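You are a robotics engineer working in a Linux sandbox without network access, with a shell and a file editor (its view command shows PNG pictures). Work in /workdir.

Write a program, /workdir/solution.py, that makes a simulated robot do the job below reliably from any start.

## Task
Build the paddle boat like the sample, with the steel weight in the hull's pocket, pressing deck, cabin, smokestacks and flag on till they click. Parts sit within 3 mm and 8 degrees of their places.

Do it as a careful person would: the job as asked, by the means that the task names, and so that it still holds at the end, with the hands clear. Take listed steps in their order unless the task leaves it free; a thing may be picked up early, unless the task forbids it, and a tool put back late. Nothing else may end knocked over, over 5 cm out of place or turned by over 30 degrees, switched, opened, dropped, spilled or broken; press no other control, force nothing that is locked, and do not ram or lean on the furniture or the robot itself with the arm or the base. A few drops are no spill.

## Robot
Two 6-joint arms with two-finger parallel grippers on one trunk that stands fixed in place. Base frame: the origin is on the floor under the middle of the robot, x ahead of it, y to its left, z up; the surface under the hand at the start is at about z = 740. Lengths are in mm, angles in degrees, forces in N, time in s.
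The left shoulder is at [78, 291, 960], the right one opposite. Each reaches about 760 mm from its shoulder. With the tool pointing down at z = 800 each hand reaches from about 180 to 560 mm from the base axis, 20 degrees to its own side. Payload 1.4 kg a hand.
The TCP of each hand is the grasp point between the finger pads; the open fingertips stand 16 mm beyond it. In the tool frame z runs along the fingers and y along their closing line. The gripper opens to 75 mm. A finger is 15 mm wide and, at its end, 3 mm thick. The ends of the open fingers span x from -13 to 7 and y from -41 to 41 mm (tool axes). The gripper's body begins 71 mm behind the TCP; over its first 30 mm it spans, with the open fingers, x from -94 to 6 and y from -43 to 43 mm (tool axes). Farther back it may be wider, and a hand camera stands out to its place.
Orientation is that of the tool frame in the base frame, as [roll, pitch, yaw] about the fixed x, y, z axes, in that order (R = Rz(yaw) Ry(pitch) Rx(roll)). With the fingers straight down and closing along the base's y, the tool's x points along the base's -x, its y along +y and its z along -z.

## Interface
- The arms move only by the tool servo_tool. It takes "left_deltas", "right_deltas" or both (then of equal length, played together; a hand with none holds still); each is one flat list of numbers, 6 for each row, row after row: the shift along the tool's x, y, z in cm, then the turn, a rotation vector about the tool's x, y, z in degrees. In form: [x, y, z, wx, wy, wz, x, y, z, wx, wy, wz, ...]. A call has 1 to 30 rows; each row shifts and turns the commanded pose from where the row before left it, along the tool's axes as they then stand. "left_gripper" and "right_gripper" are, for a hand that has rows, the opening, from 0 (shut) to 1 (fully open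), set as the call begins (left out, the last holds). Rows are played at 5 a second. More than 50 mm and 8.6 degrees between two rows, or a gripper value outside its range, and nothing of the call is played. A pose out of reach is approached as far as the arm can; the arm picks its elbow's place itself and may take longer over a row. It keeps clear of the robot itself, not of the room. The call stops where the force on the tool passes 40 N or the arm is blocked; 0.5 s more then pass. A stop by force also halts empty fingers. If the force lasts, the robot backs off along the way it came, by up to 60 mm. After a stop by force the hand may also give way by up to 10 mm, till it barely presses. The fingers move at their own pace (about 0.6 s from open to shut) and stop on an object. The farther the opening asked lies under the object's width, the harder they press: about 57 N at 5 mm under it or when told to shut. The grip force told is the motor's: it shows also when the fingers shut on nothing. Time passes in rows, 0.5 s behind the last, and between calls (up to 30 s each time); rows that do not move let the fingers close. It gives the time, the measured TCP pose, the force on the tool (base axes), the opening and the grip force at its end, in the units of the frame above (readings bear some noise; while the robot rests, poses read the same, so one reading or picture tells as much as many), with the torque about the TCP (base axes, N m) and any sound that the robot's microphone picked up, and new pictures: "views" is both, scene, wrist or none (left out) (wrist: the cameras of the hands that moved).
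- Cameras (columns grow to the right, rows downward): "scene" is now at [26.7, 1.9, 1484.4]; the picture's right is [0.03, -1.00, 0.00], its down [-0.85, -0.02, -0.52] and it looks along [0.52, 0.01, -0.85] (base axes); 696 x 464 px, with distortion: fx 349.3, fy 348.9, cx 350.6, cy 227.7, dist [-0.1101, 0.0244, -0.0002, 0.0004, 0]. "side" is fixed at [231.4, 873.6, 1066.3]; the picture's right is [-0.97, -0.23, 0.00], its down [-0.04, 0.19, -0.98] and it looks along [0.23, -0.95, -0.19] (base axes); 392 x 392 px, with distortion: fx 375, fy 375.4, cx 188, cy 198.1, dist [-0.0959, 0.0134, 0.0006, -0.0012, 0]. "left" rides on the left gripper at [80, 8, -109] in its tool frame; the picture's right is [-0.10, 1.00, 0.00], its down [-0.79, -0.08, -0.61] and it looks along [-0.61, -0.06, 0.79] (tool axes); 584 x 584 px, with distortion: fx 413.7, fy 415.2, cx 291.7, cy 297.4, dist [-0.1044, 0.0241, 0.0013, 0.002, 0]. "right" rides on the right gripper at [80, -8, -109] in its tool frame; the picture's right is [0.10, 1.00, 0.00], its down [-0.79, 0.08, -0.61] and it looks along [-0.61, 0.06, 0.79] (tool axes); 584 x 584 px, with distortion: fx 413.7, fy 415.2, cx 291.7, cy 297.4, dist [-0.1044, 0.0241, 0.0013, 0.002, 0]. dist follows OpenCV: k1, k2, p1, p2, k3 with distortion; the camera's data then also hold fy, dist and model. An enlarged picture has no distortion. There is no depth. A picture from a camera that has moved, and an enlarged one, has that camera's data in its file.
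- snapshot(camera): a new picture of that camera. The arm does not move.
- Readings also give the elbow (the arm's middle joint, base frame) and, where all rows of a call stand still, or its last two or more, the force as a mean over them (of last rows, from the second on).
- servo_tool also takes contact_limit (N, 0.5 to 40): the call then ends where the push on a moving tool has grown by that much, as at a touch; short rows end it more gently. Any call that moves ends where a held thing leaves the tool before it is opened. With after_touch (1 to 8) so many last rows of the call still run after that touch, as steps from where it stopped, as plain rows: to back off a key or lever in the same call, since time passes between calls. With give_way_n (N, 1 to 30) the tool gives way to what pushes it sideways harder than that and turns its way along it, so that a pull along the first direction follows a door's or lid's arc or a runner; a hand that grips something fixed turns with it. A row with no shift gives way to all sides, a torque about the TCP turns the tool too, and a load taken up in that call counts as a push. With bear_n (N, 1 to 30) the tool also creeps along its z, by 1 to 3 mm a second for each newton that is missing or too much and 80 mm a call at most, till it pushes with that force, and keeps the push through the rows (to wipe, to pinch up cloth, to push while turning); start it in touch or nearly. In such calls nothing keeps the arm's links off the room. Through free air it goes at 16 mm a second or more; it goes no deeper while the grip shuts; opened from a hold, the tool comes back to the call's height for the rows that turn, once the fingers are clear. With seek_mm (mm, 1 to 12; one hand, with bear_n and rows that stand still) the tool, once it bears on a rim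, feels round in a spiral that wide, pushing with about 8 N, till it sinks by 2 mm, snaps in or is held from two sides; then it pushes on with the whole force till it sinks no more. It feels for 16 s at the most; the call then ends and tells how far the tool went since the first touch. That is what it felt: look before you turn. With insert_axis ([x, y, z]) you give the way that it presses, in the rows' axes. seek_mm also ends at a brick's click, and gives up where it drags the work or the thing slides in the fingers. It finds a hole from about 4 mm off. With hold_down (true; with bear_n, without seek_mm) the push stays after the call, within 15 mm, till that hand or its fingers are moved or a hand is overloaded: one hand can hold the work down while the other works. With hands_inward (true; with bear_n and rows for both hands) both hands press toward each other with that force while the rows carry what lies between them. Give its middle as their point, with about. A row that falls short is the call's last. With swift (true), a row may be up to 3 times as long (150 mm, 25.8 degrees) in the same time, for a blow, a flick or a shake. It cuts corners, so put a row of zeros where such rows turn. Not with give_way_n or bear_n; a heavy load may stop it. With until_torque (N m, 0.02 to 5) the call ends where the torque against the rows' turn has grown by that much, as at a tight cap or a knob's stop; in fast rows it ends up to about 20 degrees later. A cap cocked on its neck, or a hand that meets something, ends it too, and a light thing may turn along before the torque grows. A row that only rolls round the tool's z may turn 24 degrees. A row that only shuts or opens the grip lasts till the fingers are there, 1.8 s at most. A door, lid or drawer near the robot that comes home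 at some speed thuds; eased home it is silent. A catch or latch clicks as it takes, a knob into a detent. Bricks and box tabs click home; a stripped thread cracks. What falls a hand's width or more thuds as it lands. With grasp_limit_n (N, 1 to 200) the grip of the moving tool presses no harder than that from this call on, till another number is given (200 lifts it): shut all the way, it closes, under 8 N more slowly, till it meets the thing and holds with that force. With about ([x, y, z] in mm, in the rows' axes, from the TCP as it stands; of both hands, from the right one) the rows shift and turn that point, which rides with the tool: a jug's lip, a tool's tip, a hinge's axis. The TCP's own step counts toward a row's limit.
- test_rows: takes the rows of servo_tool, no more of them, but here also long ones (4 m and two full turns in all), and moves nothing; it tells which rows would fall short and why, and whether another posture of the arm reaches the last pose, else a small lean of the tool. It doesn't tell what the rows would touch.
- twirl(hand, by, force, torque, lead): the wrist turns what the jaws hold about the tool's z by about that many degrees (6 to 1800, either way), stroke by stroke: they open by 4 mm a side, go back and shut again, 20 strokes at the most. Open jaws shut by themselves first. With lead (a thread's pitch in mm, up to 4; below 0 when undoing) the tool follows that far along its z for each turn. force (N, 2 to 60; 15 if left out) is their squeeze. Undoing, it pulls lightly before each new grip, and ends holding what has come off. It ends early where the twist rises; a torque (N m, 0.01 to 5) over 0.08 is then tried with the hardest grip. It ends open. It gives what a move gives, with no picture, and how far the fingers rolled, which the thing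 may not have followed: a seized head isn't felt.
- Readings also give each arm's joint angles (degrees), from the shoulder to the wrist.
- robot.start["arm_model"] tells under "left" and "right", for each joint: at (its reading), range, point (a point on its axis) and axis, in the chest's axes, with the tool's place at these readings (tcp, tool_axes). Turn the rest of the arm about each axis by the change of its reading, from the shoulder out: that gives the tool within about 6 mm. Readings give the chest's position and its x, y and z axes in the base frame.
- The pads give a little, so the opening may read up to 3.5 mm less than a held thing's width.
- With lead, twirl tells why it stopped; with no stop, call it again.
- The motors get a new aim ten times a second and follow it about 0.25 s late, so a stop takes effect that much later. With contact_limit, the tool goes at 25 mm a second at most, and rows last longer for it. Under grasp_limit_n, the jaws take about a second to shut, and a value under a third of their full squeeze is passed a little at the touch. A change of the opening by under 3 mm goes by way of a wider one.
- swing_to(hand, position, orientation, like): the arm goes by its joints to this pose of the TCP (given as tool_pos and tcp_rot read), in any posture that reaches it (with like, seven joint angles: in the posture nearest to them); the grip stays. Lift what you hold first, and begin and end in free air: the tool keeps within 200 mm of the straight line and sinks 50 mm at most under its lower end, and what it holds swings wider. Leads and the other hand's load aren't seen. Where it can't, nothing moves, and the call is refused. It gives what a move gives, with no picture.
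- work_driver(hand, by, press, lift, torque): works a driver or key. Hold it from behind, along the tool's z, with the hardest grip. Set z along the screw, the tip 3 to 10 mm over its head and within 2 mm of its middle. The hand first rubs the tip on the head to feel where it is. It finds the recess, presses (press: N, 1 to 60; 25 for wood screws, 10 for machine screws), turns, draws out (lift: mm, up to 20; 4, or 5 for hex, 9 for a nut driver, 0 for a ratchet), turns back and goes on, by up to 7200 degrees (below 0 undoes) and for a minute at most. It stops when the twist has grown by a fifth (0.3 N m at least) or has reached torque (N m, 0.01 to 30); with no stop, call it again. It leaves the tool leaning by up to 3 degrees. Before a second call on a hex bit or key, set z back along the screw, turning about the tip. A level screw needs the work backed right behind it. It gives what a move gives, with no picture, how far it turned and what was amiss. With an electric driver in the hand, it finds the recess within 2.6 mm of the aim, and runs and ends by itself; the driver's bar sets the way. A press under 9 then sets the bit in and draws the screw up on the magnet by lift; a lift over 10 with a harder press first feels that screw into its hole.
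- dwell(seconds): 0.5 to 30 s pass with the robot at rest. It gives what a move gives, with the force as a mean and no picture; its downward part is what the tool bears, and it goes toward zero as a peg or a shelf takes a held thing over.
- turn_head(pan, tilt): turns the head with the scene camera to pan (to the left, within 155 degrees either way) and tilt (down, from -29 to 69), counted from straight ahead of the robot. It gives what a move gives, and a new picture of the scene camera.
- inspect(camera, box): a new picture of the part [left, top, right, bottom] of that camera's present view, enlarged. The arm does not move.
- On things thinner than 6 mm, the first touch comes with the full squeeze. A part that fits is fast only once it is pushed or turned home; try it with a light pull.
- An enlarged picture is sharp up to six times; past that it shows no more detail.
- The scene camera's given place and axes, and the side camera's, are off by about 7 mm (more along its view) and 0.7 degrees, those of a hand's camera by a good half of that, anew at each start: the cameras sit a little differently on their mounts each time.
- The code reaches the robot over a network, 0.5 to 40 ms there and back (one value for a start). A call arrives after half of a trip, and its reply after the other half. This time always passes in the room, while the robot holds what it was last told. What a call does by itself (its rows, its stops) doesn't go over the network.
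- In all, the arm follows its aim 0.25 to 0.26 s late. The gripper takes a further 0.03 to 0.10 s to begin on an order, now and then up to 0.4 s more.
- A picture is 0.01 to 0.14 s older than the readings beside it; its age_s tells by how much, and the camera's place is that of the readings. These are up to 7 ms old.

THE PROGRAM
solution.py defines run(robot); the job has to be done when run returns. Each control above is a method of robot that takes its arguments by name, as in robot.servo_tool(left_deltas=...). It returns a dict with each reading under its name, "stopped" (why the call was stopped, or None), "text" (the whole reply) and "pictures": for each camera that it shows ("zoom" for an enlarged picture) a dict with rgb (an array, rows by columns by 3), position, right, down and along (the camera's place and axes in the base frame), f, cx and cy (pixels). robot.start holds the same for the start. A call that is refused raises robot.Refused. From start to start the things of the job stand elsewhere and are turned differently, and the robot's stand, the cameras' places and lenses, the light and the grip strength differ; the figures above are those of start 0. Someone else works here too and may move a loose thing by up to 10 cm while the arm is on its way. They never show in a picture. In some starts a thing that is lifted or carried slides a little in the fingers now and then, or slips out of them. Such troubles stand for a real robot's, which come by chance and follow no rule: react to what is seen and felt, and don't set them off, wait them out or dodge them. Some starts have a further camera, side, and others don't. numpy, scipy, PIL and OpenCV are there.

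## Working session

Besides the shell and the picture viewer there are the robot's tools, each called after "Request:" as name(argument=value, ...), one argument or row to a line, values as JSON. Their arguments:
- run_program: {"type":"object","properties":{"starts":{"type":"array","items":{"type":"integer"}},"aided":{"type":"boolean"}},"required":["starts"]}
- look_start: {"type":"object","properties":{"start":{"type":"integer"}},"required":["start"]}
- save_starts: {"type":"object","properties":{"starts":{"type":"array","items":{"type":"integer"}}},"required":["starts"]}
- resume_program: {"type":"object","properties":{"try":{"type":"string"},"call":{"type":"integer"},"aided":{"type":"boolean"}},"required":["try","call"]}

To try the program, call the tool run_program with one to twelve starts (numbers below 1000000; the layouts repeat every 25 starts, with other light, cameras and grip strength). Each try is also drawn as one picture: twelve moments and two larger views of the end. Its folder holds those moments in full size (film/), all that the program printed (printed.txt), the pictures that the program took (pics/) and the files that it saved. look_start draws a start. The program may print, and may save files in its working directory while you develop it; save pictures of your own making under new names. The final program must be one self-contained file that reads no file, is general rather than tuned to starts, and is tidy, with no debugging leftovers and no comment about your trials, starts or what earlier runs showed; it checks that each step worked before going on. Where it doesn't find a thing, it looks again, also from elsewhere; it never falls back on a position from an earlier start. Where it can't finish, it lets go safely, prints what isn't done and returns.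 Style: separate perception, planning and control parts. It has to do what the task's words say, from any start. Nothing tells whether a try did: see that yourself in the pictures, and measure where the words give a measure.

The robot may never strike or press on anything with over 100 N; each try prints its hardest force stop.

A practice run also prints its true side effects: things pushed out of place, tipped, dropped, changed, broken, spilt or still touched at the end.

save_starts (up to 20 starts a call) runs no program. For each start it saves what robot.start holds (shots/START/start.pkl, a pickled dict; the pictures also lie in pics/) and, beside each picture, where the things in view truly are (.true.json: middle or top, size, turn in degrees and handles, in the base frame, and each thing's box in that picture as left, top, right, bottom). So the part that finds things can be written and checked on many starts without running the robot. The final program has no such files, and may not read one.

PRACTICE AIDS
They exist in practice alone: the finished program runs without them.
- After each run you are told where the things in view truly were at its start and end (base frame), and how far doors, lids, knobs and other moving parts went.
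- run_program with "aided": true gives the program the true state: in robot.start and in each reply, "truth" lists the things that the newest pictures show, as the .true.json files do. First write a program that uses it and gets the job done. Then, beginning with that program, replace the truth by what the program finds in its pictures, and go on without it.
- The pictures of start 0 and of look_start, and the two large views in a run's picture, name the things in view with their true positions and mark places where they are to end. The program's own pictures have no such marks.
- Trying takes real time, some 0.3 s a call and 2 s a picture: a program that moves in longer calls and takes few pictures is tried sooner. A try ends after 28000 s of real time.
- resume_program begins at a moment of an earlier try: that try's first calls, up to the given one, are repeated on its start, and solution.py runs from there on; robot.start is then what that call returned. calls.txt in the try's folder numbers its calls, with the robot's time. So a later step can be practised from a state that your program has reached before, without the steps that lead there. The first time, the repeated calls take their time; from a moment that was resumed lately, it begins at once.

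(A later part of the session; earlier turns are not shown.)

```bash
cd /workdir && cat dev/eyes.py dev/scene.py
```

```text
from see import *
from arm import *

SEARCH_ORDER = (CABIN, AXLE, STACK, RING, FLAG, DECK, WEIGHT)
HEAD_TILT = 57.0
CLOSE_SURE = 0.48
HELD = (3.0, 0.7, 3.0, 2.0, 8.0, 2.0)       # how a part may lie between the pads, in the tool's axes
UNMOVED = (0.3, 0.3, 0.3, 0.5, 1.0, 0.5)    # how it may lie if it has not slid since the last look
SET_DOWN = (2.0, 2.0, 1.2, 4.0, 4.0, 6.0)   # how a part may lie just after it was let go


def table_points(step):
    x, y = np.meshgrid(np.arange(TABLE[0], TABLE[1] - 20, step), np.arange(TABLE[2], TABLE[3] + 1, step))
    return np.c_[x.ravel(), y.ravel(), np.zeros(x.size)]


def corners_of(kind, pose, margin=0.0):
    low, high = kind.shape.low - margin, kind.shape.high + margin
    return apply(pose, [(x, y, z) for x in (low[0], high[0]) for y in (low[1], high[1]) for z in (low[2], high[2])])


class Eyes:
    """Takes the pictures, and from them keeps the scene and the arms' models true. It moves no arm."""

    def __init__(self, rig):
        self.rig, self.scene = rig, None
        self.lenses = rig.robot.start["pictures"]
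        self.white = {}
        self.unseen = table_points(20.0)

    def head_view(self, pan):
        return self.rig.call("turn_head", pan=float(pan), tilt=HEAD_TILT)["pictures"]["scene"]

    def find_hull(self):
        """The robot's base in the hull's frame, roughly."""
        for pan in (0, -40, 40):
            data = self.head_view(pan)
            for hull in Finder(Picture(data, white=whiteness(data["rgb"])), [], BOARD_HEIGHT).find(EMPTY_HULL):
                return inverse(hull.pose)
        raise Setback("the hull is not in sight")

    def head_picture(self, base, boat):
        """A sharp picture of the whole bench, placed by the boats, with the base that follows from it."""
        x, y, _ = inverse(base)[:3, 3]
        lens = self.head_view(np.degrees(np.arctan2(y, x)))
        points = np.vstack([table_points(20.0) + [0, 0, z] for z in (TABLE_TOP, 40.0)])
        pixels = lens_pixels(lens, apply(inverse(base @ reported_pose(lens)), points))
        size = np.array(lens["rgb"].shape[1::-1])
        tile, low, high = size // 4, np.maximum(pixels.min(0), 0), np.minimum(pixels.max(0), size)
        counts = np.ceil((high - low - 10) / (tile - 10)).astype(int)
        tiles = []
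        for left in np.linspace(low[0], high[0] - tile[0], counts[0]):
            for top in np.linspace(low[1], high[1] - tile[1], counts[1]):
                corner = np.maximum([left, top], 0).astype(int)
                if ((pixels > corner) & (pixels < corner + tile)).all(1).sum() > 5:
                    tiles.append(self.rig.call("inspect", camera="scene", box=np.r_[corner, corner + tile].tolist())["pictures"]["zoom"])
        picture, base, support = place_head(mosaic(tiles), base, boat)
        log("head", support)  # dev
        if support < 0.4:
            raise Setback("the boat does not look as it should")
        return picture, base

    def survey(self):
        """Finds the loose parts with the head camera. The arms must be parked."""
        if self.scene is None:
            picture, base = self.head_picture(self.find_hull(), HULL)
            self.scene = Scene(base)
        else:
            picture, _ = self.head_picture(self.scene.base, self.scene.boat)
        scene = self.scene
        earlier, scene.loose = scene.loose, []
        robot = scene.robot_body({hand: arm.q for hand, arm in self.rig.arms.items()})
        finder = Finder(picture, scene.bodies() + [robot])
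        for kind in SEARCH_ORDER:
            scene.loose += finder.find(kind, scene.lacking(kind))
        points = table_points(20.0)
        pixels = picture.project(points)
        self.unseen = points[~picture.inside(pixels) | (cast(picture, scene.bodies()[:2] + [robot], pixels)[2] >= 0)]
        for part in earlier:
            if scene.lacking(part.kind) and all(np.linalg.norm(part.middle - other.middle) > 17 for other in scene.loose):
                scene.loose.append(part)
        log_survey(picture, scene)  # dev

    def hand_bodies(self, arm, camera, matched=False):
        tool = [camera, inverse(arm.model.mount)]
        return ([Body(shape, tool + [shift(y=side * arm.opening / 2)], matched) for side, shape in FINGERS.items()]
                + [Body(CARRIAGE, tool, False)])

    def hand_picture(self, arm, focus=None):
        """A picture from a hand's camera, enlarged on some points or whole, and that camera's pose to be fitted."""
        expected, covariance, _ = arm.model.expect(arm.angles)
        camera = Pose(expected, covariance)
        camera.M = arm.bias @ expected
        lens = self.lenses[arm.hand]
        if focus is None:
            data = self.rig.call("snapshot", camera=arm.hand)["pictures"][arm.hand]
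        else:
            size = lens["rgb"].shape[0]
            pixels = np.clip(lens_pixels(lens, apply(inverse(camera.M), focus)), 0, size)
            half = np.clip(np.ptp(pixels, axis=0).max() / 2, size / 7, size / 2)
            middle = np.clip((pixels.min(0) + pixels.max(0)) / 2, half, size - half)
            corner = (middle - half).astype(int)
            data = self.rig.call("inspect", camera=arm.hand, box=np.r_[corner, corner + int(2 * half)].tolist())["pictures"]["zoom"]
        white = self.white.setdefault(arm.hand, whiteness(data["rgb"]))
        dump_view(data, arm, self, camera)  # dev
        return Picture(data, [camera], white), camera

    def accept(self, arm, camera):
        """Takes a fitted camera as the truth of where the hand is."""
        log("  camera", untwist(inverse(camera.prior) @ camera.M))  # dev
        arm.model.learn(arm.angles, camera.M, camera.covariance)
        arm.bias = camera.M @ inverse(arm.model.expect(arm.angles)[0])

    def fit_mount(self, arm, picture):
        """Finds how the camera sits on the hand, from the open fingers in its picture."""
        mount = Pose(arm.model.rated_mount, [2.5, 2.5, 4.0, 0.3, 0.3, 0.3])
        chain, picture.chain = picture.chain, [mount]
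        matches = align([picture], [Body(shape, [shift(y=side * arm.opening / 2)]) for side, shape in FINGERS.items()]
                        + [Body(CARRIAGE, [UPRIGHT], False)], (25.0, 15.0, 8.0, 5.0))
        log("mount", untwist(inverse(mount.prior) @ mount.M), np.array([100 * m.support(2.5) for m in matches]))  # dev
        log_picture("mount", picture, matches)  # dev
        arm.model.rated_mount, picture.chain = mount.M, chain

    def sight_boats(self, arm, first=False):
        """Learns where the hand is from the boats in its picture; tells whether they were seen well."""
        picture, camera = self.hand_picture(arm)
        if first:
            self.fit_mount(arm, picture)
            camera = Pose(*arm.model.expect(arm.angles)[:2])
            picture.chain = [camera]
        bodies, hand = self.scene.bodies(matched=True), self.hand_bodies(arm, camera)
        recentre(picture, camera, bodies[:2], hand)
        matches = align([picture], bodies + hand, (20.0, 12.0, 7.0, 4.0, 3.0))
        lengths = np.array([match.lengths[match.outline].sum() for match in matches])
        support = lengths @ [match.support() for match in matches] / (lengths.sum() + 60.0)
        log("boats", support, lengths)  # dev
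        log_picture("boats", picture, matches)  # dev
        if support > 0.55:
            self.accept(arm, camera)
        return support > 0.55

    def sight(self, arm, part, spread=None):
        """Fits a part that is not in the hand, starting from where it was; tells whether it is there."""
        focus = corners_of(part.kind, part.pose, 14.0 if spread is None else 25.0)
        picture, camera = self.hand_picture(arm, focus)
        known = self.scene.bodies(part, matched=True) + self.hand_bodies(arm, camera)
        return self.best_fit(arm, Finder(picture, known), part, spread)

    def sight_held(self, arm, seat):
        """Fits the part in the hand, together with the boat under it; tells whether it is there."""
        part = arm.held
        focus = np.vstack([corners_of(part.kind, arm.tool @ part.pose, 8.0), corners_of(part.kind, seat, 24.0)])
        picture, camera = self.hand_picture(arm, focus)
        finder = Finder(picture, self.scene.bodies(matched=True) + self.hand_bodies(arm, camera))
        carrier = [camera, inverse(arm.model.mount)]
        if part.score > SURE:
            seen = finder.fit(part.kind, part.pose, UNMOVED, carrier)
            if seen.score > max(part.score - 0.15, CLOSE_SURE) and np.all(np.array(gap(seen.pose, part.pose)) < (0.4, 1.2)):
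                return self.take(arm, finder, part, seen)
        return self.best_fit(arm, finder, part, HELD, carrier)

    def best_fit(self, arm, finder, part, spread, carrier=()):
        camera = finder.picture.chain[0]
        start, tries = camera.M, []
        for aside in 6.0 * np.vstack([np.zeros(3), np.eye(3), -np.eye(3)]):
            camera.M = start
            tries.append((finder.fit(part.kind, part.pose, spread, carrier, aside), camera.M, camera.covariance, finder.matches))
            if tries[-1][0].score > 0.72:
                break
        seen, camera.M, camera.covariance, finder.matches = max(tries, key=lambda fit: fit[0].score)
        return self.take(arm, finder, part, seen)

    def take(self, arm, finder, part, seen):
        """Takes a sighting as the truth about a part and the hand, if it is good enough."""
        log("sight", part.kind.name, seen.score, untwist(inverse(part.pose) @ seen.pose), np.array([100 * m.support() for m in finder.matches]))  # dev
        log_picture(part.kind.name, finder.picture, finder.matches)  # dev
        if seen.score > CLOSE_SURE:
            part.pose, part.score = seen.pose, seen.score
            self.accept(arm, finder.picture.chain[0])
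        return seen.score > CLOSE_SURE

    def search(self, arm, kind, lost=None):
        """Looks for a part of a kind in the whole of a hand's picture, and enters it in the scene."""
        picture, camera = self.hand_picture(arm)
        picture.chain = [camera.M]
        if lost in self.scene.loose:
            self.scene.loose.remove(lost)
        found = Finder(picture, self.scene.bodies() + self.hand_bodies(arm, camera.M)).find(kind)
        log("search", kind.name, [(part.score, part.middle) for part in found])  # dev
        log_picture("search", picture, [])  # dev
        self.scene.loose += found
        return bool(found)
from fit import *
from models import *
from kin import *


def within(box, points, margin=0.0):
    x, y = points[..., 0], points[..., 1]
    return (x > box[0] - margin) & (x < box[1] + margin) & (y > box[2] - margin) & (y < box[3] + margin)


def ground(points, margin=0.0):
    """Height of the board or the table under each point."""
    return np.where(within(BOARD, points, margin), 0.0, TABLE_TOP)


class Part:
    def __init__(self, kind, pose, score=0.0):
        self.kind, self.pose, self.score = kind, pose, score

    @property
    def middle(self):
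        return apply(self.pose, self.kind.shape.centre)

    def body(self):
        return Body(self.kind.shape, [self.pose], matched=False)


class Scene:
    """What is known of the bench: the robot's base in the hull's frame, the loose parts and the boat so far."""

    def __init__(self, base):
        self.base, self.loose, self.built = base, [], []
        self.boat = HULL

    def set_built(self, parts):
        self.built = list(parts)
        self.boat = merged([(HULL, UPRIGHT)] + [(part.kind.shape, part.pose) for part in self.built])

    def lacking(self, kind):
        """How many parts of a kind are not accounted for."""
        return sum(k is kind for k, _ in BUILD_ORDER) - sum(part.kind is kind for part in self.loose + self.built)

    def bodies(self, without=None, matched=False):
        """All that can show in a picture; the two boats can serve to place the camera."""
        return ([Body(self.boat, [UPRIGHT], matched), Body(SAMPLE_BOAT, [UPRIGHT], matched), Body(FITTINGS, [UPRIGHT], False)]
                + [part.body() for part in self.loose if part is not without])

    def hidden(self, part, eye):
        """The share of a part that the boat hides from an eye."""
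        sights = apply(part.pose, part.kind.shape.skin[::25]) - eye
        return np.mean(self.boat.cast(eye, unit(sights))[0] < np.linalg.norm(sights, axis=1) - 12.0)

    def robot_body(self, joints):
        """The robot's stand and arms, as far as they hide the bench from the head."""
        shape = Shape()
        shape.slab(rectangle(*STAND[:4]), *STAND[4:], GREY)
        cube = np.array([(x, y, z) for x in (-1, 1) for y in (-1, 1) for z in (-1, 1)])
        for hand, q in joints.items():
            balls = [middle + 0.65 * radius * cube for middle, radius in zip(*arm_balls(hand, q))]
            for a, b in zip(balls, balls[1:]):
                shape.solid(np.vstack([a, b]), GREY)
        return Body(shape.done(), [self.base], matched=False)


def resting(shape, M, level=None):
    """The poses in which a shape with this turn and middle can lie: flat, or leaning over the board's edge."""
    middle = apply(M, shape.centre)
    if level is not None:
        return [shift(z=level - apply(M, shape.vertices)[:, 2].min()) @ M]
    skin = apply(M, shape.skin[::1 + len(shape.skin) // 1500]) - middle
    low = skin[skin[:, 2] < skin[:, 2].min() + 2.5]
    on_board = within(BOARD, low + middle)
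    poses = []
    if within(BOARD, middle + low.mean(0), 4.0):
        poses += resting(shape, M, 0.0)
    if not within(BOARD, low + middle, -6.0).any():
        poses += resting(shape, M, TABLE_TOP)
    if on_board.all() or not on_board.any():
        return poses or resting(shape, M, TABLE_TOP)
    x, y, _ = middle + low[~on_board].mean(0)
    outward = np.array([(-1, 0, 0), (1, 0, 0), (0, -1, 0), (0, 1, 0)])[
        np.argmax([BOARD[0] - x, x - BOARD[1], BOARD[2] - y, y - BOARD[3]])]
    if (low[on_board] @ outward).max() < 12:
        axis = np.cross([0, 0, 1], outward)
        for angle in np.arange(4, 46, 2):
            R = rotvec(np.radians(angle) * axis)
            points = skin @ R.T + middle
            floor = ground(points)
            rise = floor - points[:, 2]
            if floor[rise.argmax()] < 0:
                poses.append(frame(R, middle + [0, 0, rise.max()]) @ shift(*-middle) @ M)
                break
    return poses or resting(shape, M, TABLE_TOP)
```

```bash
cd /workdir && cat dev/plan.py
```

```text
from scene import *
from arm import *

STANDOFF = 45.0         # how far behind its grasp a hand stops to look
HOVER = 20.0            # how far over the start of its fit a part is brought
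PRESS_FORCE = 20.0
PARKED = np.array([0.0, -20.0, 80.0, 80.0, 90.0, 0.0])
WALLS = np.array([498.0, 170.0])
NEXT_KIT = (((-800, -140, -20), (-400, 170, 70)), ((-560, 25, 0), (-408, 110, 255)))
OWN_BODY = ((STAND[::2], STAND[1::2]), ((-80, -70, 900), (75, 70, 1560)))
GRIPPER_BOXES = (((-97, -48, -150), (11, 48, -60)), ((0, -16, -160), (95, 16, -118)))
CAMERA_BALL = (np.array([89.0, 0.0, -121.0]), 26.0)
HAND_MARKS = np.array([(*CAMERA_BALL[0], CAMERA_BALL[1]), (-93, 0, -60, 0), (-25, 0, -8, 0), (0, 0, 15.8, 0)])
REGRASP_COST = 2.0


@dataclass(eq=False)
class Grip:
    pose: np.ndarray    # the tool in the part's frame
    width: float
    cost: float
    firm: bool          # fit for setting the part in its place


@lru_cache(maxsize=None)
def grips(kind):
    """Every way to hold a kind of part, with the pads' patch of contact centred on the hold."""
    x, z = np.meshgrid(np.arange(-26, 7.1, 0.5), np.arange(-8, 15.9, 0.5))
    on_pad = (x <= np.interp(z, FINGER[:, 0], FINGER[:, 1])) & (x >= np.interp(z, FINGER[:, 0], FINGER[:, 2]))
    pad = np.c_[x[on_pad], 0 * x[on_pad], z[on_pad]]
    found = []
    for hold in kind.holds:
        place = inverse(UPRIGHT if hold.rest is None else hold.rest) @ shift(*hold.at)
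        for tilt in range(-40, 80, 5):
            leaning = turn(1, -tilt) @ TOOL_DOWN
            points = apply(leaning, pad)
            rise = hold.tips - points[:, 2].min()
            patch = points[(points[:, 2] + rise > hold.band[0]) & (points[:, 2] + rise < hold.band[1])]
            pose = shift(-patch[:, 0].mean(), 0, rise) @ leaning
            found += [Grip(place @ turn(2, way) @ pose, hold.width, hold.cost, hold.firm) for way in hold.headings]
    return [grip for grip in found if gripper_gap(apply(inverse(grip.pose), kind.shape.skin), grip.width + 3.0) > 0.6]


def tilt_of(tools):
    """How far tools lean about their closing lines: positive with the camera's side down."""
    return np.degrees(np.arctan2(-tools[..., 2, 0], -tools[..., 2, 2]))


@lru_cache(maxsize=None)
def landings(kind, rest_index):
    """How a part is held, relative to a rest, when it is let go there, and how far it then leans; by grip and twin.

    Where the hand would have to lie too flat, the part leans in its stead and falls into the rest."""
    rest, shape = kind.rests[rest_index], kind.shape
    floor = apply(rest, shape.vertices)[:, 2].min()
    poses, leans = [], []
    for grip in grips(kind):
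        for twin in kind.twins:
            tool, held = rest @ twin @ grip.pose, rest @ twin
            lean = np.clip(tilt_of(tool) - np.clip(tilt_of(tool), -20.0, 35.0), -kind.lean_limit, kind.lean_limit)
            if lean:
                held = frame(rotvec(np.radians(lean) * tool[:3, 1])) @ held
                held[2, 3] = floor - (shape.vertices @ held[2, :3]).min()
            poses.append(inverse(rest) @ held)
            leans.append(abs(lean))
    return np.reshape(poses, (-1, len(kind.twins), 4, 4)), np.reshape(leans, (-1, len(kind.twins)))


def box_gap(points, low, high):
    beyond = np.maximum(np.asarray(low) - points, points - np.asarray(high))
    return np.linalg.norm(np.maximum(beyond, 0), axis=-1) + np.minimum(beyond.max(-1), 0)


def box_points(low, high):
    return np.stack(np.meshgrid(*np.linspace(low, high, 3).T), -1).reshape(-1, 3)


def gripper_gap(points, opening):
    """The least distance of points, given in the tool's frame, from the fingers, the gripper's body and its camera."""
    x, y, z = points[:, 0], np.abs(points[:, 1]) - opening / 2, points[:, 2]
    front, back, inner, outer = (np.interp(z, FINGER[:, 0], FINGER[:, k]) for k in range(1, 5))
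    beyond = np.array([np.maximum(x - front, 0.78 * (back - x)), np.maximum(inner - y, y - outer), np.maximum(z - 15.8, -62 - z)])
    least = (np.sqrt((np.maximum(beyond, 0) ** 2).sum(0)) + np.minimum(beyond.max(0), 0)).min(initial=99.0)
    behind = points[z < -35]
    gaps = [box_gap(behind, *box) for box in GRIPPER_BOXES] + [np.linalg.norm(behind - CAMERA_BALL[0], axis=1) - CAMERA_BALL[1]]
    return min(least, np.min(gaps, initial=99.0) - 2.0)


@lru_cache(maxsize=None)
def gripper_balls(opening):
    """Points on the gripper's outside, in the tool's frame, with the room that each needs."""
    z = np.r_[15.8:-20:-3.0, -20:-61:-10.0]
    front, back, inner, outer = (np.interp(z, FINGER[:, 0], FINGER[:, k]) for k in range(1, 5))
    fingers = np.vstack([np.c_[x, side * (opening / 2 + y), z]
                         for x in (front, (front + back) / 2, back) for y in (inner, outer) for side in (-1, 1)])
    body = np.vstack([box_points(*box) for box in GRIPPER_BOXES])
    return np.vstack([fingers, body, CAMERA_BALL[0]]), np.r_[np.zeros(len(fingers)), np.full(len(body), 2.0), CAMERA_BALL[1] + 2.0]


SAMPLE_SKIN = thinned(SAMPLE_BOAT.skin, 3.0)


class Space:
    """Tells how much room an arm has among the things of a scene."""

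    def __init__(self, scene, arms, without=None):
        self.base = scene.base
        cloud = np.vstack([scene.boat.skin, SAMPLE_SKIN, FITTINGS.skin])
        self.cloud = np.vstack([cloud[cloud[:, 2] > 2.5]]
                               + [apply(part.pose, part.kind.shape.skin) for part in scene.loose if part is not without])
        self.other_arm = {hand: arm_balls(other, PARKED) for hand, other in zip(HANDS, HANDS[::-1])}

    def around(self, points, radii):
        """Room from the walls, the next kit and the robot's own body."""
        own = apply(inverse(self.base), points)
        gaps = ([(WALLS - points[:, :2]).min(1)] + [box_gap(points, *box) for box in NEXT_KIT]
                + [box_gap(own, *box) for box in OWN_BODY])
        return (np.min(gaps, axis=0) - radii).min()

    def room(self, arm, q, tool, opening, part=None, carried=None):
        """The least gap of the arm at these joints; also from a further part, and that of a carried one."""
        points, radii = gripper_balls(round(opening))
        near = self.cloud[np.abs(self.cloud[:, 0] - tool[0, 3]) < 190]
        if part is not None:
            near = np.vstack([near, apply(part.pose, part.kind.shape.skin)])
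        near = apply(inverse(tool), near)
        least = gripper_gap(near[(np.abs(near[:, 1]) < 80) & (near[:, 2] < 35)], opening)
        if carried is not None:
            shape = carried.kind.shape
            least = min(least, box_gap(apply(inverse(carried.pose), near), shape.low, shape.high).min(initial=99.0))
            corners = apply(carried.pose, box_points(shape.low, shape.high))
            points, radii = np.vstack([points, corners]), np.r_[radii, np.zeros(len(corners))]
        points = apply(tool, points)
        least = min(least, (points[:, 2] - radii - ground(points, 2.0 + radii)).min(), self.around(points, radii) - 2.0)
        balls, sizes = (a[2:] for a in arm_balls(arm.hand, q))
        others, other_sizes = self.other_arm[arm.hand]
        apart = np.linalg.norm(balls[:, None] - others, axis=2) - sizes[:, None] - other_sizes
        balls = apply(self.base, balls)
        return min(least, self.around(balls, sizes), apart.min() - 30.0, (balls[:, 2] - sizes).min() - 40.0)

    def clear(self, arm, way, opening, carried, margin=12.0):
        """Whether a way through these joint angles keeps its margin, which may shrink toward its ends."""
        steps = [way[0]]
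        for a, b in zip(way, way[1:]):
            far, turned = gap(forward(arm.hand, a), forward(arm.hand, b))
            steps += list(np.linspace(a, b, 2 + int(max(far / 14.0, turned / 5.0, np.abs(b - a).max() / 4.0)))[1:])
        tools = [arm.model.footing() @ forward(arm.hand, q + arm.model.errors[:6]) for q in steps]
        along = np.r_[0, np.cumsum([sum(gap(a, b)) for a, b in zip(tools, tools[1:])])]

        def room(k):
            return self.room(arm, steps[k], tools[k], opening, carried=carried)

        needed = np.minimum(room(0) - 1.5 + 0.15 * along, room(-1) - 1.5 + 0.15 * (along[-1] - along))
        order = np.argsort(np.arange(len(steps)) * 0.618 % 1)
        return all(room(k) >= min(margin, needed[k]) for k in order)

    def route(self, arm, goal, opening, carried=None):
        """Legs of joint angles from where the arm is to a goal: as low as the things between allow."""
        start = arm.angles

        def raised(q, up, back):
            tool = arm.model.tool(q)
            inward = unit((apply(self.base, arm_root(arm.hand)) - tool[:3, 3]) * [1, 1, 0])
            return arm.model.rough_joints(shift(*(back * inward + [0, 0, up])) @ tool)

        heights = [arm.model.tool(q)[2, 3] for q in (start, goal)]
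        ways = [[start, goal]]
        for back in (0, 40, 110):
            for level in min(heights) + np.array([0, 20, 40, 65, 95, 130, 180]):
                over = [raised(q, max(0, level - z), back) for q, z in zip((start, goal), heights)]
                ways.append([start, *over, goal])
        for q in (start, goal):
            ways += [[start, raised(start, up, back), np.r_[q[0], PARKED[1:]], raised(goal, up, back), goal]
                     for up, back in ((60, 0), (100, 60))]
        for way in ways:
            way = [way[0]] + [b for a, b in zip(way, way[1:]) if not np.abs(b - a).max() < 0.7]
            if joint_margin(np.array(way[1:-1] or [PARKED])).min() > 1.0 and self.clear(arm, way, opening, carried):
                return [list(np.linspace(a, b, 9)[1:]) for a, b in zip(way, way[1:])] or [[goal]]
        raise Setback("there is no free way")


def hand_costs(arm, tools, rise):
    """How awkward it is to hold each tool pose, the standoff behind it and a pose above it; infinite where it can't be."""
    marks = tools[..., None, :3, 3] + np.einsum("...ij,kj->...ki", tools[..., :3, :3], HAND_MARKS[:, :3])
    room = np.minimum(marks[..., 2] - ground(marks), WALLS[1] - marks[..., 1]) - HAND_MARKS[:, 3]
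    free = (room.min(-1) > 0) & (tools[..., 2, 2] < -0.5)
    costs, tools = np.full(free.shape, np.inf), tools[free]
    q = np.array([arm.model.rough_joints(M) for M in (tools, tools @ shift(z=-STANDOFF), shift(z=rise) @ tools)])
    margin, elbow = joint_margin(q).min(0), q[..., 2].min(0)
    cost = (0.6 * ramp(margin, 14.0, 2.0) + 1.2 * ramp(elbow, 65.0, 25.0) + (q[0, :, 5] / 170.0) ** 2
            + ((q[0, :, 4] - 90.0) / 60.0) ** 2 + (np.degrees(np.arccos(-np.maximum(tools[:, 2, 2], -1))) / 60.0) ** 2)
    costs[free] = np.where(margin > 2.0, cost, np.inf)
    return costs


@dataclass(eq=False)
class Site:
    """Where a transfer can begin or end."""
    pose: np.ndarray        # of the part at rest
    held: np.ndarray        # its poses in the hand there, by grip and variant, relative to that
    costs: np.ndarray       # of these
    seated: bool = False


@dataclass(eq=False)
class Stop:
    """One end of a transfer."""
    cost: float
    pose: np.ndarray = None     # of the part in the hand, turned so that the grip applies
    opening: float = 0.0        # that has room there
    rest: np.ndarray = None     # the part's pose without the hand


@dataclass(eq=False)
class Transfer:
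    cost: float
    arm: "Arm"
    grip: Grip
    pick: Stop
    drop: Stop
    final: bool


class Planner:
    """Chooses the hand and the grip for one part, with stops on the board between grips where one won't do."""

    def __init__(self, scene, arms, part, failed=()):
        self.scene, self.arms, self.part, self.kind = scene, arms, part, part.kind
        self.space = Space(scene, arms, without=part)
        self.grips = grips(self.kind)
        self.grip_poses = np.array([grip.pose for grip in self.grips])
        self.grip_costs = np.array([[grip.cost for grip in self.grips]] * len(arms))
        for transfer in failed:
            alike = np.einsum("gij,ij->g", self.grip_poses[:, :3, :3], transfer.grip.pose[:3, :3]) > 2.9
            self.grip_costs[arms.index(transfer.arm), alike] += 0.4
        self.stops = {}

    def lying(self, pose):
        skews = np.array(self.kind.skews)
        held = both(self.kind.twins, [turn(2, skew) for skew in skews])
        return Site(pose, held[None], np.tile(np.abs(skews) / 6.0, len(self.kind.twins))[None])

    def landing(self, pose, rest_index):
        held, leans = landings(self.kind, rest_index)
        return Site(pose, held, leans / 20.0)

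    def seat(self, pose):
        tilts = tilt_of(self.grip_poses)
        costs = np.where([grip.firm for grip in self.grips], (tilts / 32.0) ** 2 + 0.02 * np.maximum(0, -tilts), np.inf)
        return Site(pose, self.kind.twins[None], costs[:, None], seated=True)

    def rough_costs(self, site, wanted=True):
        """By arm, grip and variant, without a look at the things around; only for the arms' grips that are wanted."""
        size = (len(self.grips), site.held.shape[1])
        costs = np.full((len(self.arms), *size), np.inf)
        for arm, own, rows in zip(self.arms, costs, np.broadcast_to(wanted, costs.shape[:2])):
            tools = site.pose @ np.broadcast_to(site.held, (*size, 4, 4))[rows] @ self.grip_poses[rows, None]
            own[rows] = hand_costs(arm, tools, HOVER + self.kind.lead if site.seated else 30.0)
        return costs + site.costs

    def stop(self, site, hand, row, costs):
        """The best variant for an arm's grip at a site, with the room around the hand taken into account."""
        if (site, hand, row) not in self.stops:
            best = Stop(np.inf)
            for k in np.argsort(costs)[:14]:
                if costs[k] < best.cost:
                    pose = site.pose @ site.held[row % len(site.held), k]
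                    rest = site.pose @ self.kind.twins[k * len(self.kind.twins) // len(costs)]
                    cost, opening = self.rate(self.arms[hand], self.grips[row], pose, rest, site.seated)
                    best = min(best, Stop(cost + costs[k], pose, opening, rest), key=lambda stop: stop.cost)
            self.stops[site, hand, row] = best
        return self.stops[site, hand, row]

    def rate(self, arm, grip, pose, rest, seated):
        """The cost of the narrowness around a grip, and the best opening to come or leave with."""
        tool, part = pose @ grip.pose, Part(self.kind, rest)
        q = arm.model.rough_joints(tool)
        best = (np.inf, 0.0)
        if seated and self.kind.clicks and not can_press(arm, q):
            return best
        shut = min(self.space.room(arm, q, M, grip.width) for M in (tool, shift(z=12.0) @ tool))
        for spare in (24.0, 16.0, 10.0, 7.0) if shut > 1.2 else ():
            opening = min(75.0, grip.width + spare)
            cost = ramp(opening - grip.width, 20.0, 6.0) * (0.55 if seated else 1.35)
            if cost >= best[0]:
                break
            rooms = [shut]
            for back in (0.0, 8.0, 20.0, STANDOFF):
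                if min(rooms) > 1.2:
                    away = tool @ shift(z=-back)
                    rooms.append(self.space.room(arm, arm.model.rough_joints(away), away, opening, part))
            if min(rooms) > 1.2:
                cost += 2.0 * ramp(min(rooms), 2.4, 1.2) + 1.5 * ramp(min(rooms[2:]), 5.0, 2.0) + ramp(rooms[-1], 14.0, 2.0)
                best = min(best, (cost, opening))
        if best[0] == np.inf:
            return best
        eye = tool @ shift(z=0.0 if seated else -STANDOFF) @ arm.model.mount[:, 3]
        return best[0] + 2.0 * self.scene.hidden(part, eye[:3]), best[1]

    def true_costs(self, site):
        """By arm and grip."""
        costs = self.rough_costs(site)
        return np.array([[self.stop(site, hand, row, own).cost for row, own in enumerate(rows)] for hand, rows in enumerate(costs)])

    def between(self, start, end, limit=np.inf):
        """The cheapest single transfer from one site to another, if one costs less than the limit."""
        picks, drops = self.rough_costs(start), self.rough_costs(end)
        least, best = self.grip_costs + picks.min(2) + drops.min(2), None
        for hand, row in sorted(np.argwhere(least < limit).tolist(), key=lambda index: least[tuple(index)]):
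            if least[hand, row] >= limit:
                break
            pick = self.stop(start, hand, row, picks[hand, row])
            if self.grip_costs[hand, row] + pick.cost + drops[hand, row].min() < limit:
                drop = self.stop(end, hand, row, drops[hand, row])
                if self.grip_costs[hand, row] + pick.cost + drop.cost < limit:
                    limit = self.grip_costs[hand, row] + pick.cost + drop.cost
                    best = Transfer(limit, self.arms[hand], self.grips[row], pick, drop, end.seated)
        return best

    def open_sites(self, rest_indices):
        """Where the part can be set down, on open stretches of the board."""
        shape, sites = self.kind.shape, []
        for x in np.arange(-240.0, 230.0, 52.0):
            for y in (-95.0, -55.0, 0.0, 45.0):
                near = self.space.cloud[np.linalg.norm(self.space.cloud[:, :2] - [x, y], axis=1) < shape.radius + 30] * [1, 1, 0]
                for index in rest_indices:
                    lying = apply(self.kind.rests[index], shape.vertices - shape.centre)
                    low, high = lying.min(0), lying.max(0)
                    for yaw in self.kind.headings(self.kind.rests[index])[::2]:
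                        place = shift(x, y, -low[2]) @ turn(2, yaw)
                        if (within(BOARD, apply(place, lying), -8.0).all()
                                and box_gap(apply(inverse(place), near), low, high).min(initial=99.0) > 22):
                            sites.append(self.landing(place @ self.kind.rests[index] @ shift(*-shape.centre), index))
        return sites

    def transfer(self, seat):
        """The next transfer of the part on its way to a seat."""
        start, end = self.lying(self.part.pose), self.seat(seat)
        best = self.between(start, end)
        limit = np.inf if best is None else best.cost - REGRASP_COST
        if limit < 1.5:
            return best
        picks, onward = (self.grip_costs + self.true_costs(site) for site in (start, end))
        sites = self.open_sites([0])
        ways = np.array([sum(np.linalg.norm((site.pose - pose)[:2, 3]) for pose in (start.pose, seat)) / 1500.0 for site in sites])
        rests = ways + self.least_through(onward, [self.lying(site.pose) for site in sites])
        options = zip(rests + self.least_through(picks, sites), ways, sites)
        for least, way, site in sorted(options, key=lambda option: option[0])[:30]:
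            second = least < limit and self.between(self.lying(site.pose), end, limit - way)
            first = second and self.between(start, site, limit - way - second.cost)
            if first:
                best, limit = first, first.cost + second.cost + way - 0.3
        return best or self.fetch(start, picks, sites, rests)

    def least_through(self, costs, sites):
        """For each site, the least sum of a grip's cost elsewhere and its rough cost there."""
        return np.array([(costs + self.rough_costs(site, costs < np.inf).min(2)).min() for site in sites])

    def fetch(self, start, picks, uprights, rests):
        """A transfer that only lays the part where it can be stood up next."""
        onward = np.full(picks.shape, np.inf)
        for k in np.argsort(rests)[:60]:
            onward = np.minimum(onward, self.grip_costs + self.rough_costs(uprights[k]).min(2) + rests[k])
        sites = self.open_sites(range(1, len(self.kind.rests)))
        costs = self.least_through(picks, sites) + self.least_through(onward, [self.lying(site.pose) for site in sites])
        for k in np.argsort(costs)[:30]:
            first = costs[k] < np.inf and self.between(start, sites[k])
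            if first:
                return first
        raise Setback(f"no grip reaches the {self.kind.name}")

    def set_aside(self, transfer):
        """A stop nearby where the part in the hand can be put down again."""
        hand, row = self.arms.index(transfer.arm), self.grips.index(transfer.grip)
        wanted = np.arange(len(self.grips)) == row
        options = [(np.linalg.norm((site.pose - transfer.arm.tool)[:3, 3]) / 300.0, self.rough_costs(site, wanted)[hand, row], site)
                   for site in self.open_sites([0])]
        for _, costs, site in sorted(options, key=lambda option: option[0] + option[1].min())[:20]:
            stop = self.stop(site, hand, row, costs)
            if stop.cost < np.inf:
                return stop
        return transfer.pick


def can_press(arm, q):
    return joint_margin(q + push_offset(arm.hand, q, (0, 0, 8), np.array([0, 0, -PRESS_FORCE]))) > -4.0


def viewpoints(space, arm, target, distance, margin):
    """Joint angles from which the hand's camera has a target in clear view, with the camera's direction; best first."""
    outward = target - apply(space.base, arm_root(arm.hand))
    bearing = np.degrees(np.arctan2(outward[1], outward[0]))
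    aim = apply(arm.model.mount, distance * unit([0, -0.27, 1]))
    found = []
    for tilt in range(-10, 51, 15):
        for roll in range(-90, 91, 30):
            for further in (0, 70, 160):
                R = turn(2, bearing) @ turn(1, -tilt) @ turn(2, roll) @ TOOL_DOWN
                ray = unit(R[:3, :3] @ (aim - arm.model.mount[:3, 3]))
                tool = shift(*(target - apply(R, aim) - further * ray)) @ R
                q = arm.model.rough_joints(tool)
                if joint_margin(q) > 6 and ray[2] < -0.4 and space.room(arm, q, tool, 75.0) > margin:
                    found.append((further / 80.0 + (roll / 120.0) ** 2 + 3 * (1 + ray[2]), q, ray))
                    break
    return [(q, ray) for _, q, ray in sorted(found, key=lambda view: view[0])]


class Aim:
    """Where to try a fit next. The camera may misjudge its place, mostly along the view; each miss narrows that down."""

    def __init__(self, view, play):
        self.spots = np.stack(np.meshgrid(*[np.linspace(-3.0, 3.0, 31)] * 2), -1).reshape(-1, 2)
        along = self.spots @ unit(view[:2])
        self.odds = (1 + along ** 2 / 1.8 + ((self.spots ** 2).sum(1) - along ** 2) / 0.6) ** -2.5
        self.play = play

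    def chances(self, spot, blur):
        return ramp(np.linalg.norm(self.spots - spot, ord=4, axis=1), self.play + blur, self.play - blur)

    def best(self):
        return max(self.spots, key=lambda spot: self.odds @ self.chances(spot, 0.6))

    def missed(self, spot):
        self.odds = self.odds * (1 - 0.85 * self.chances(spot, 0.3))
```

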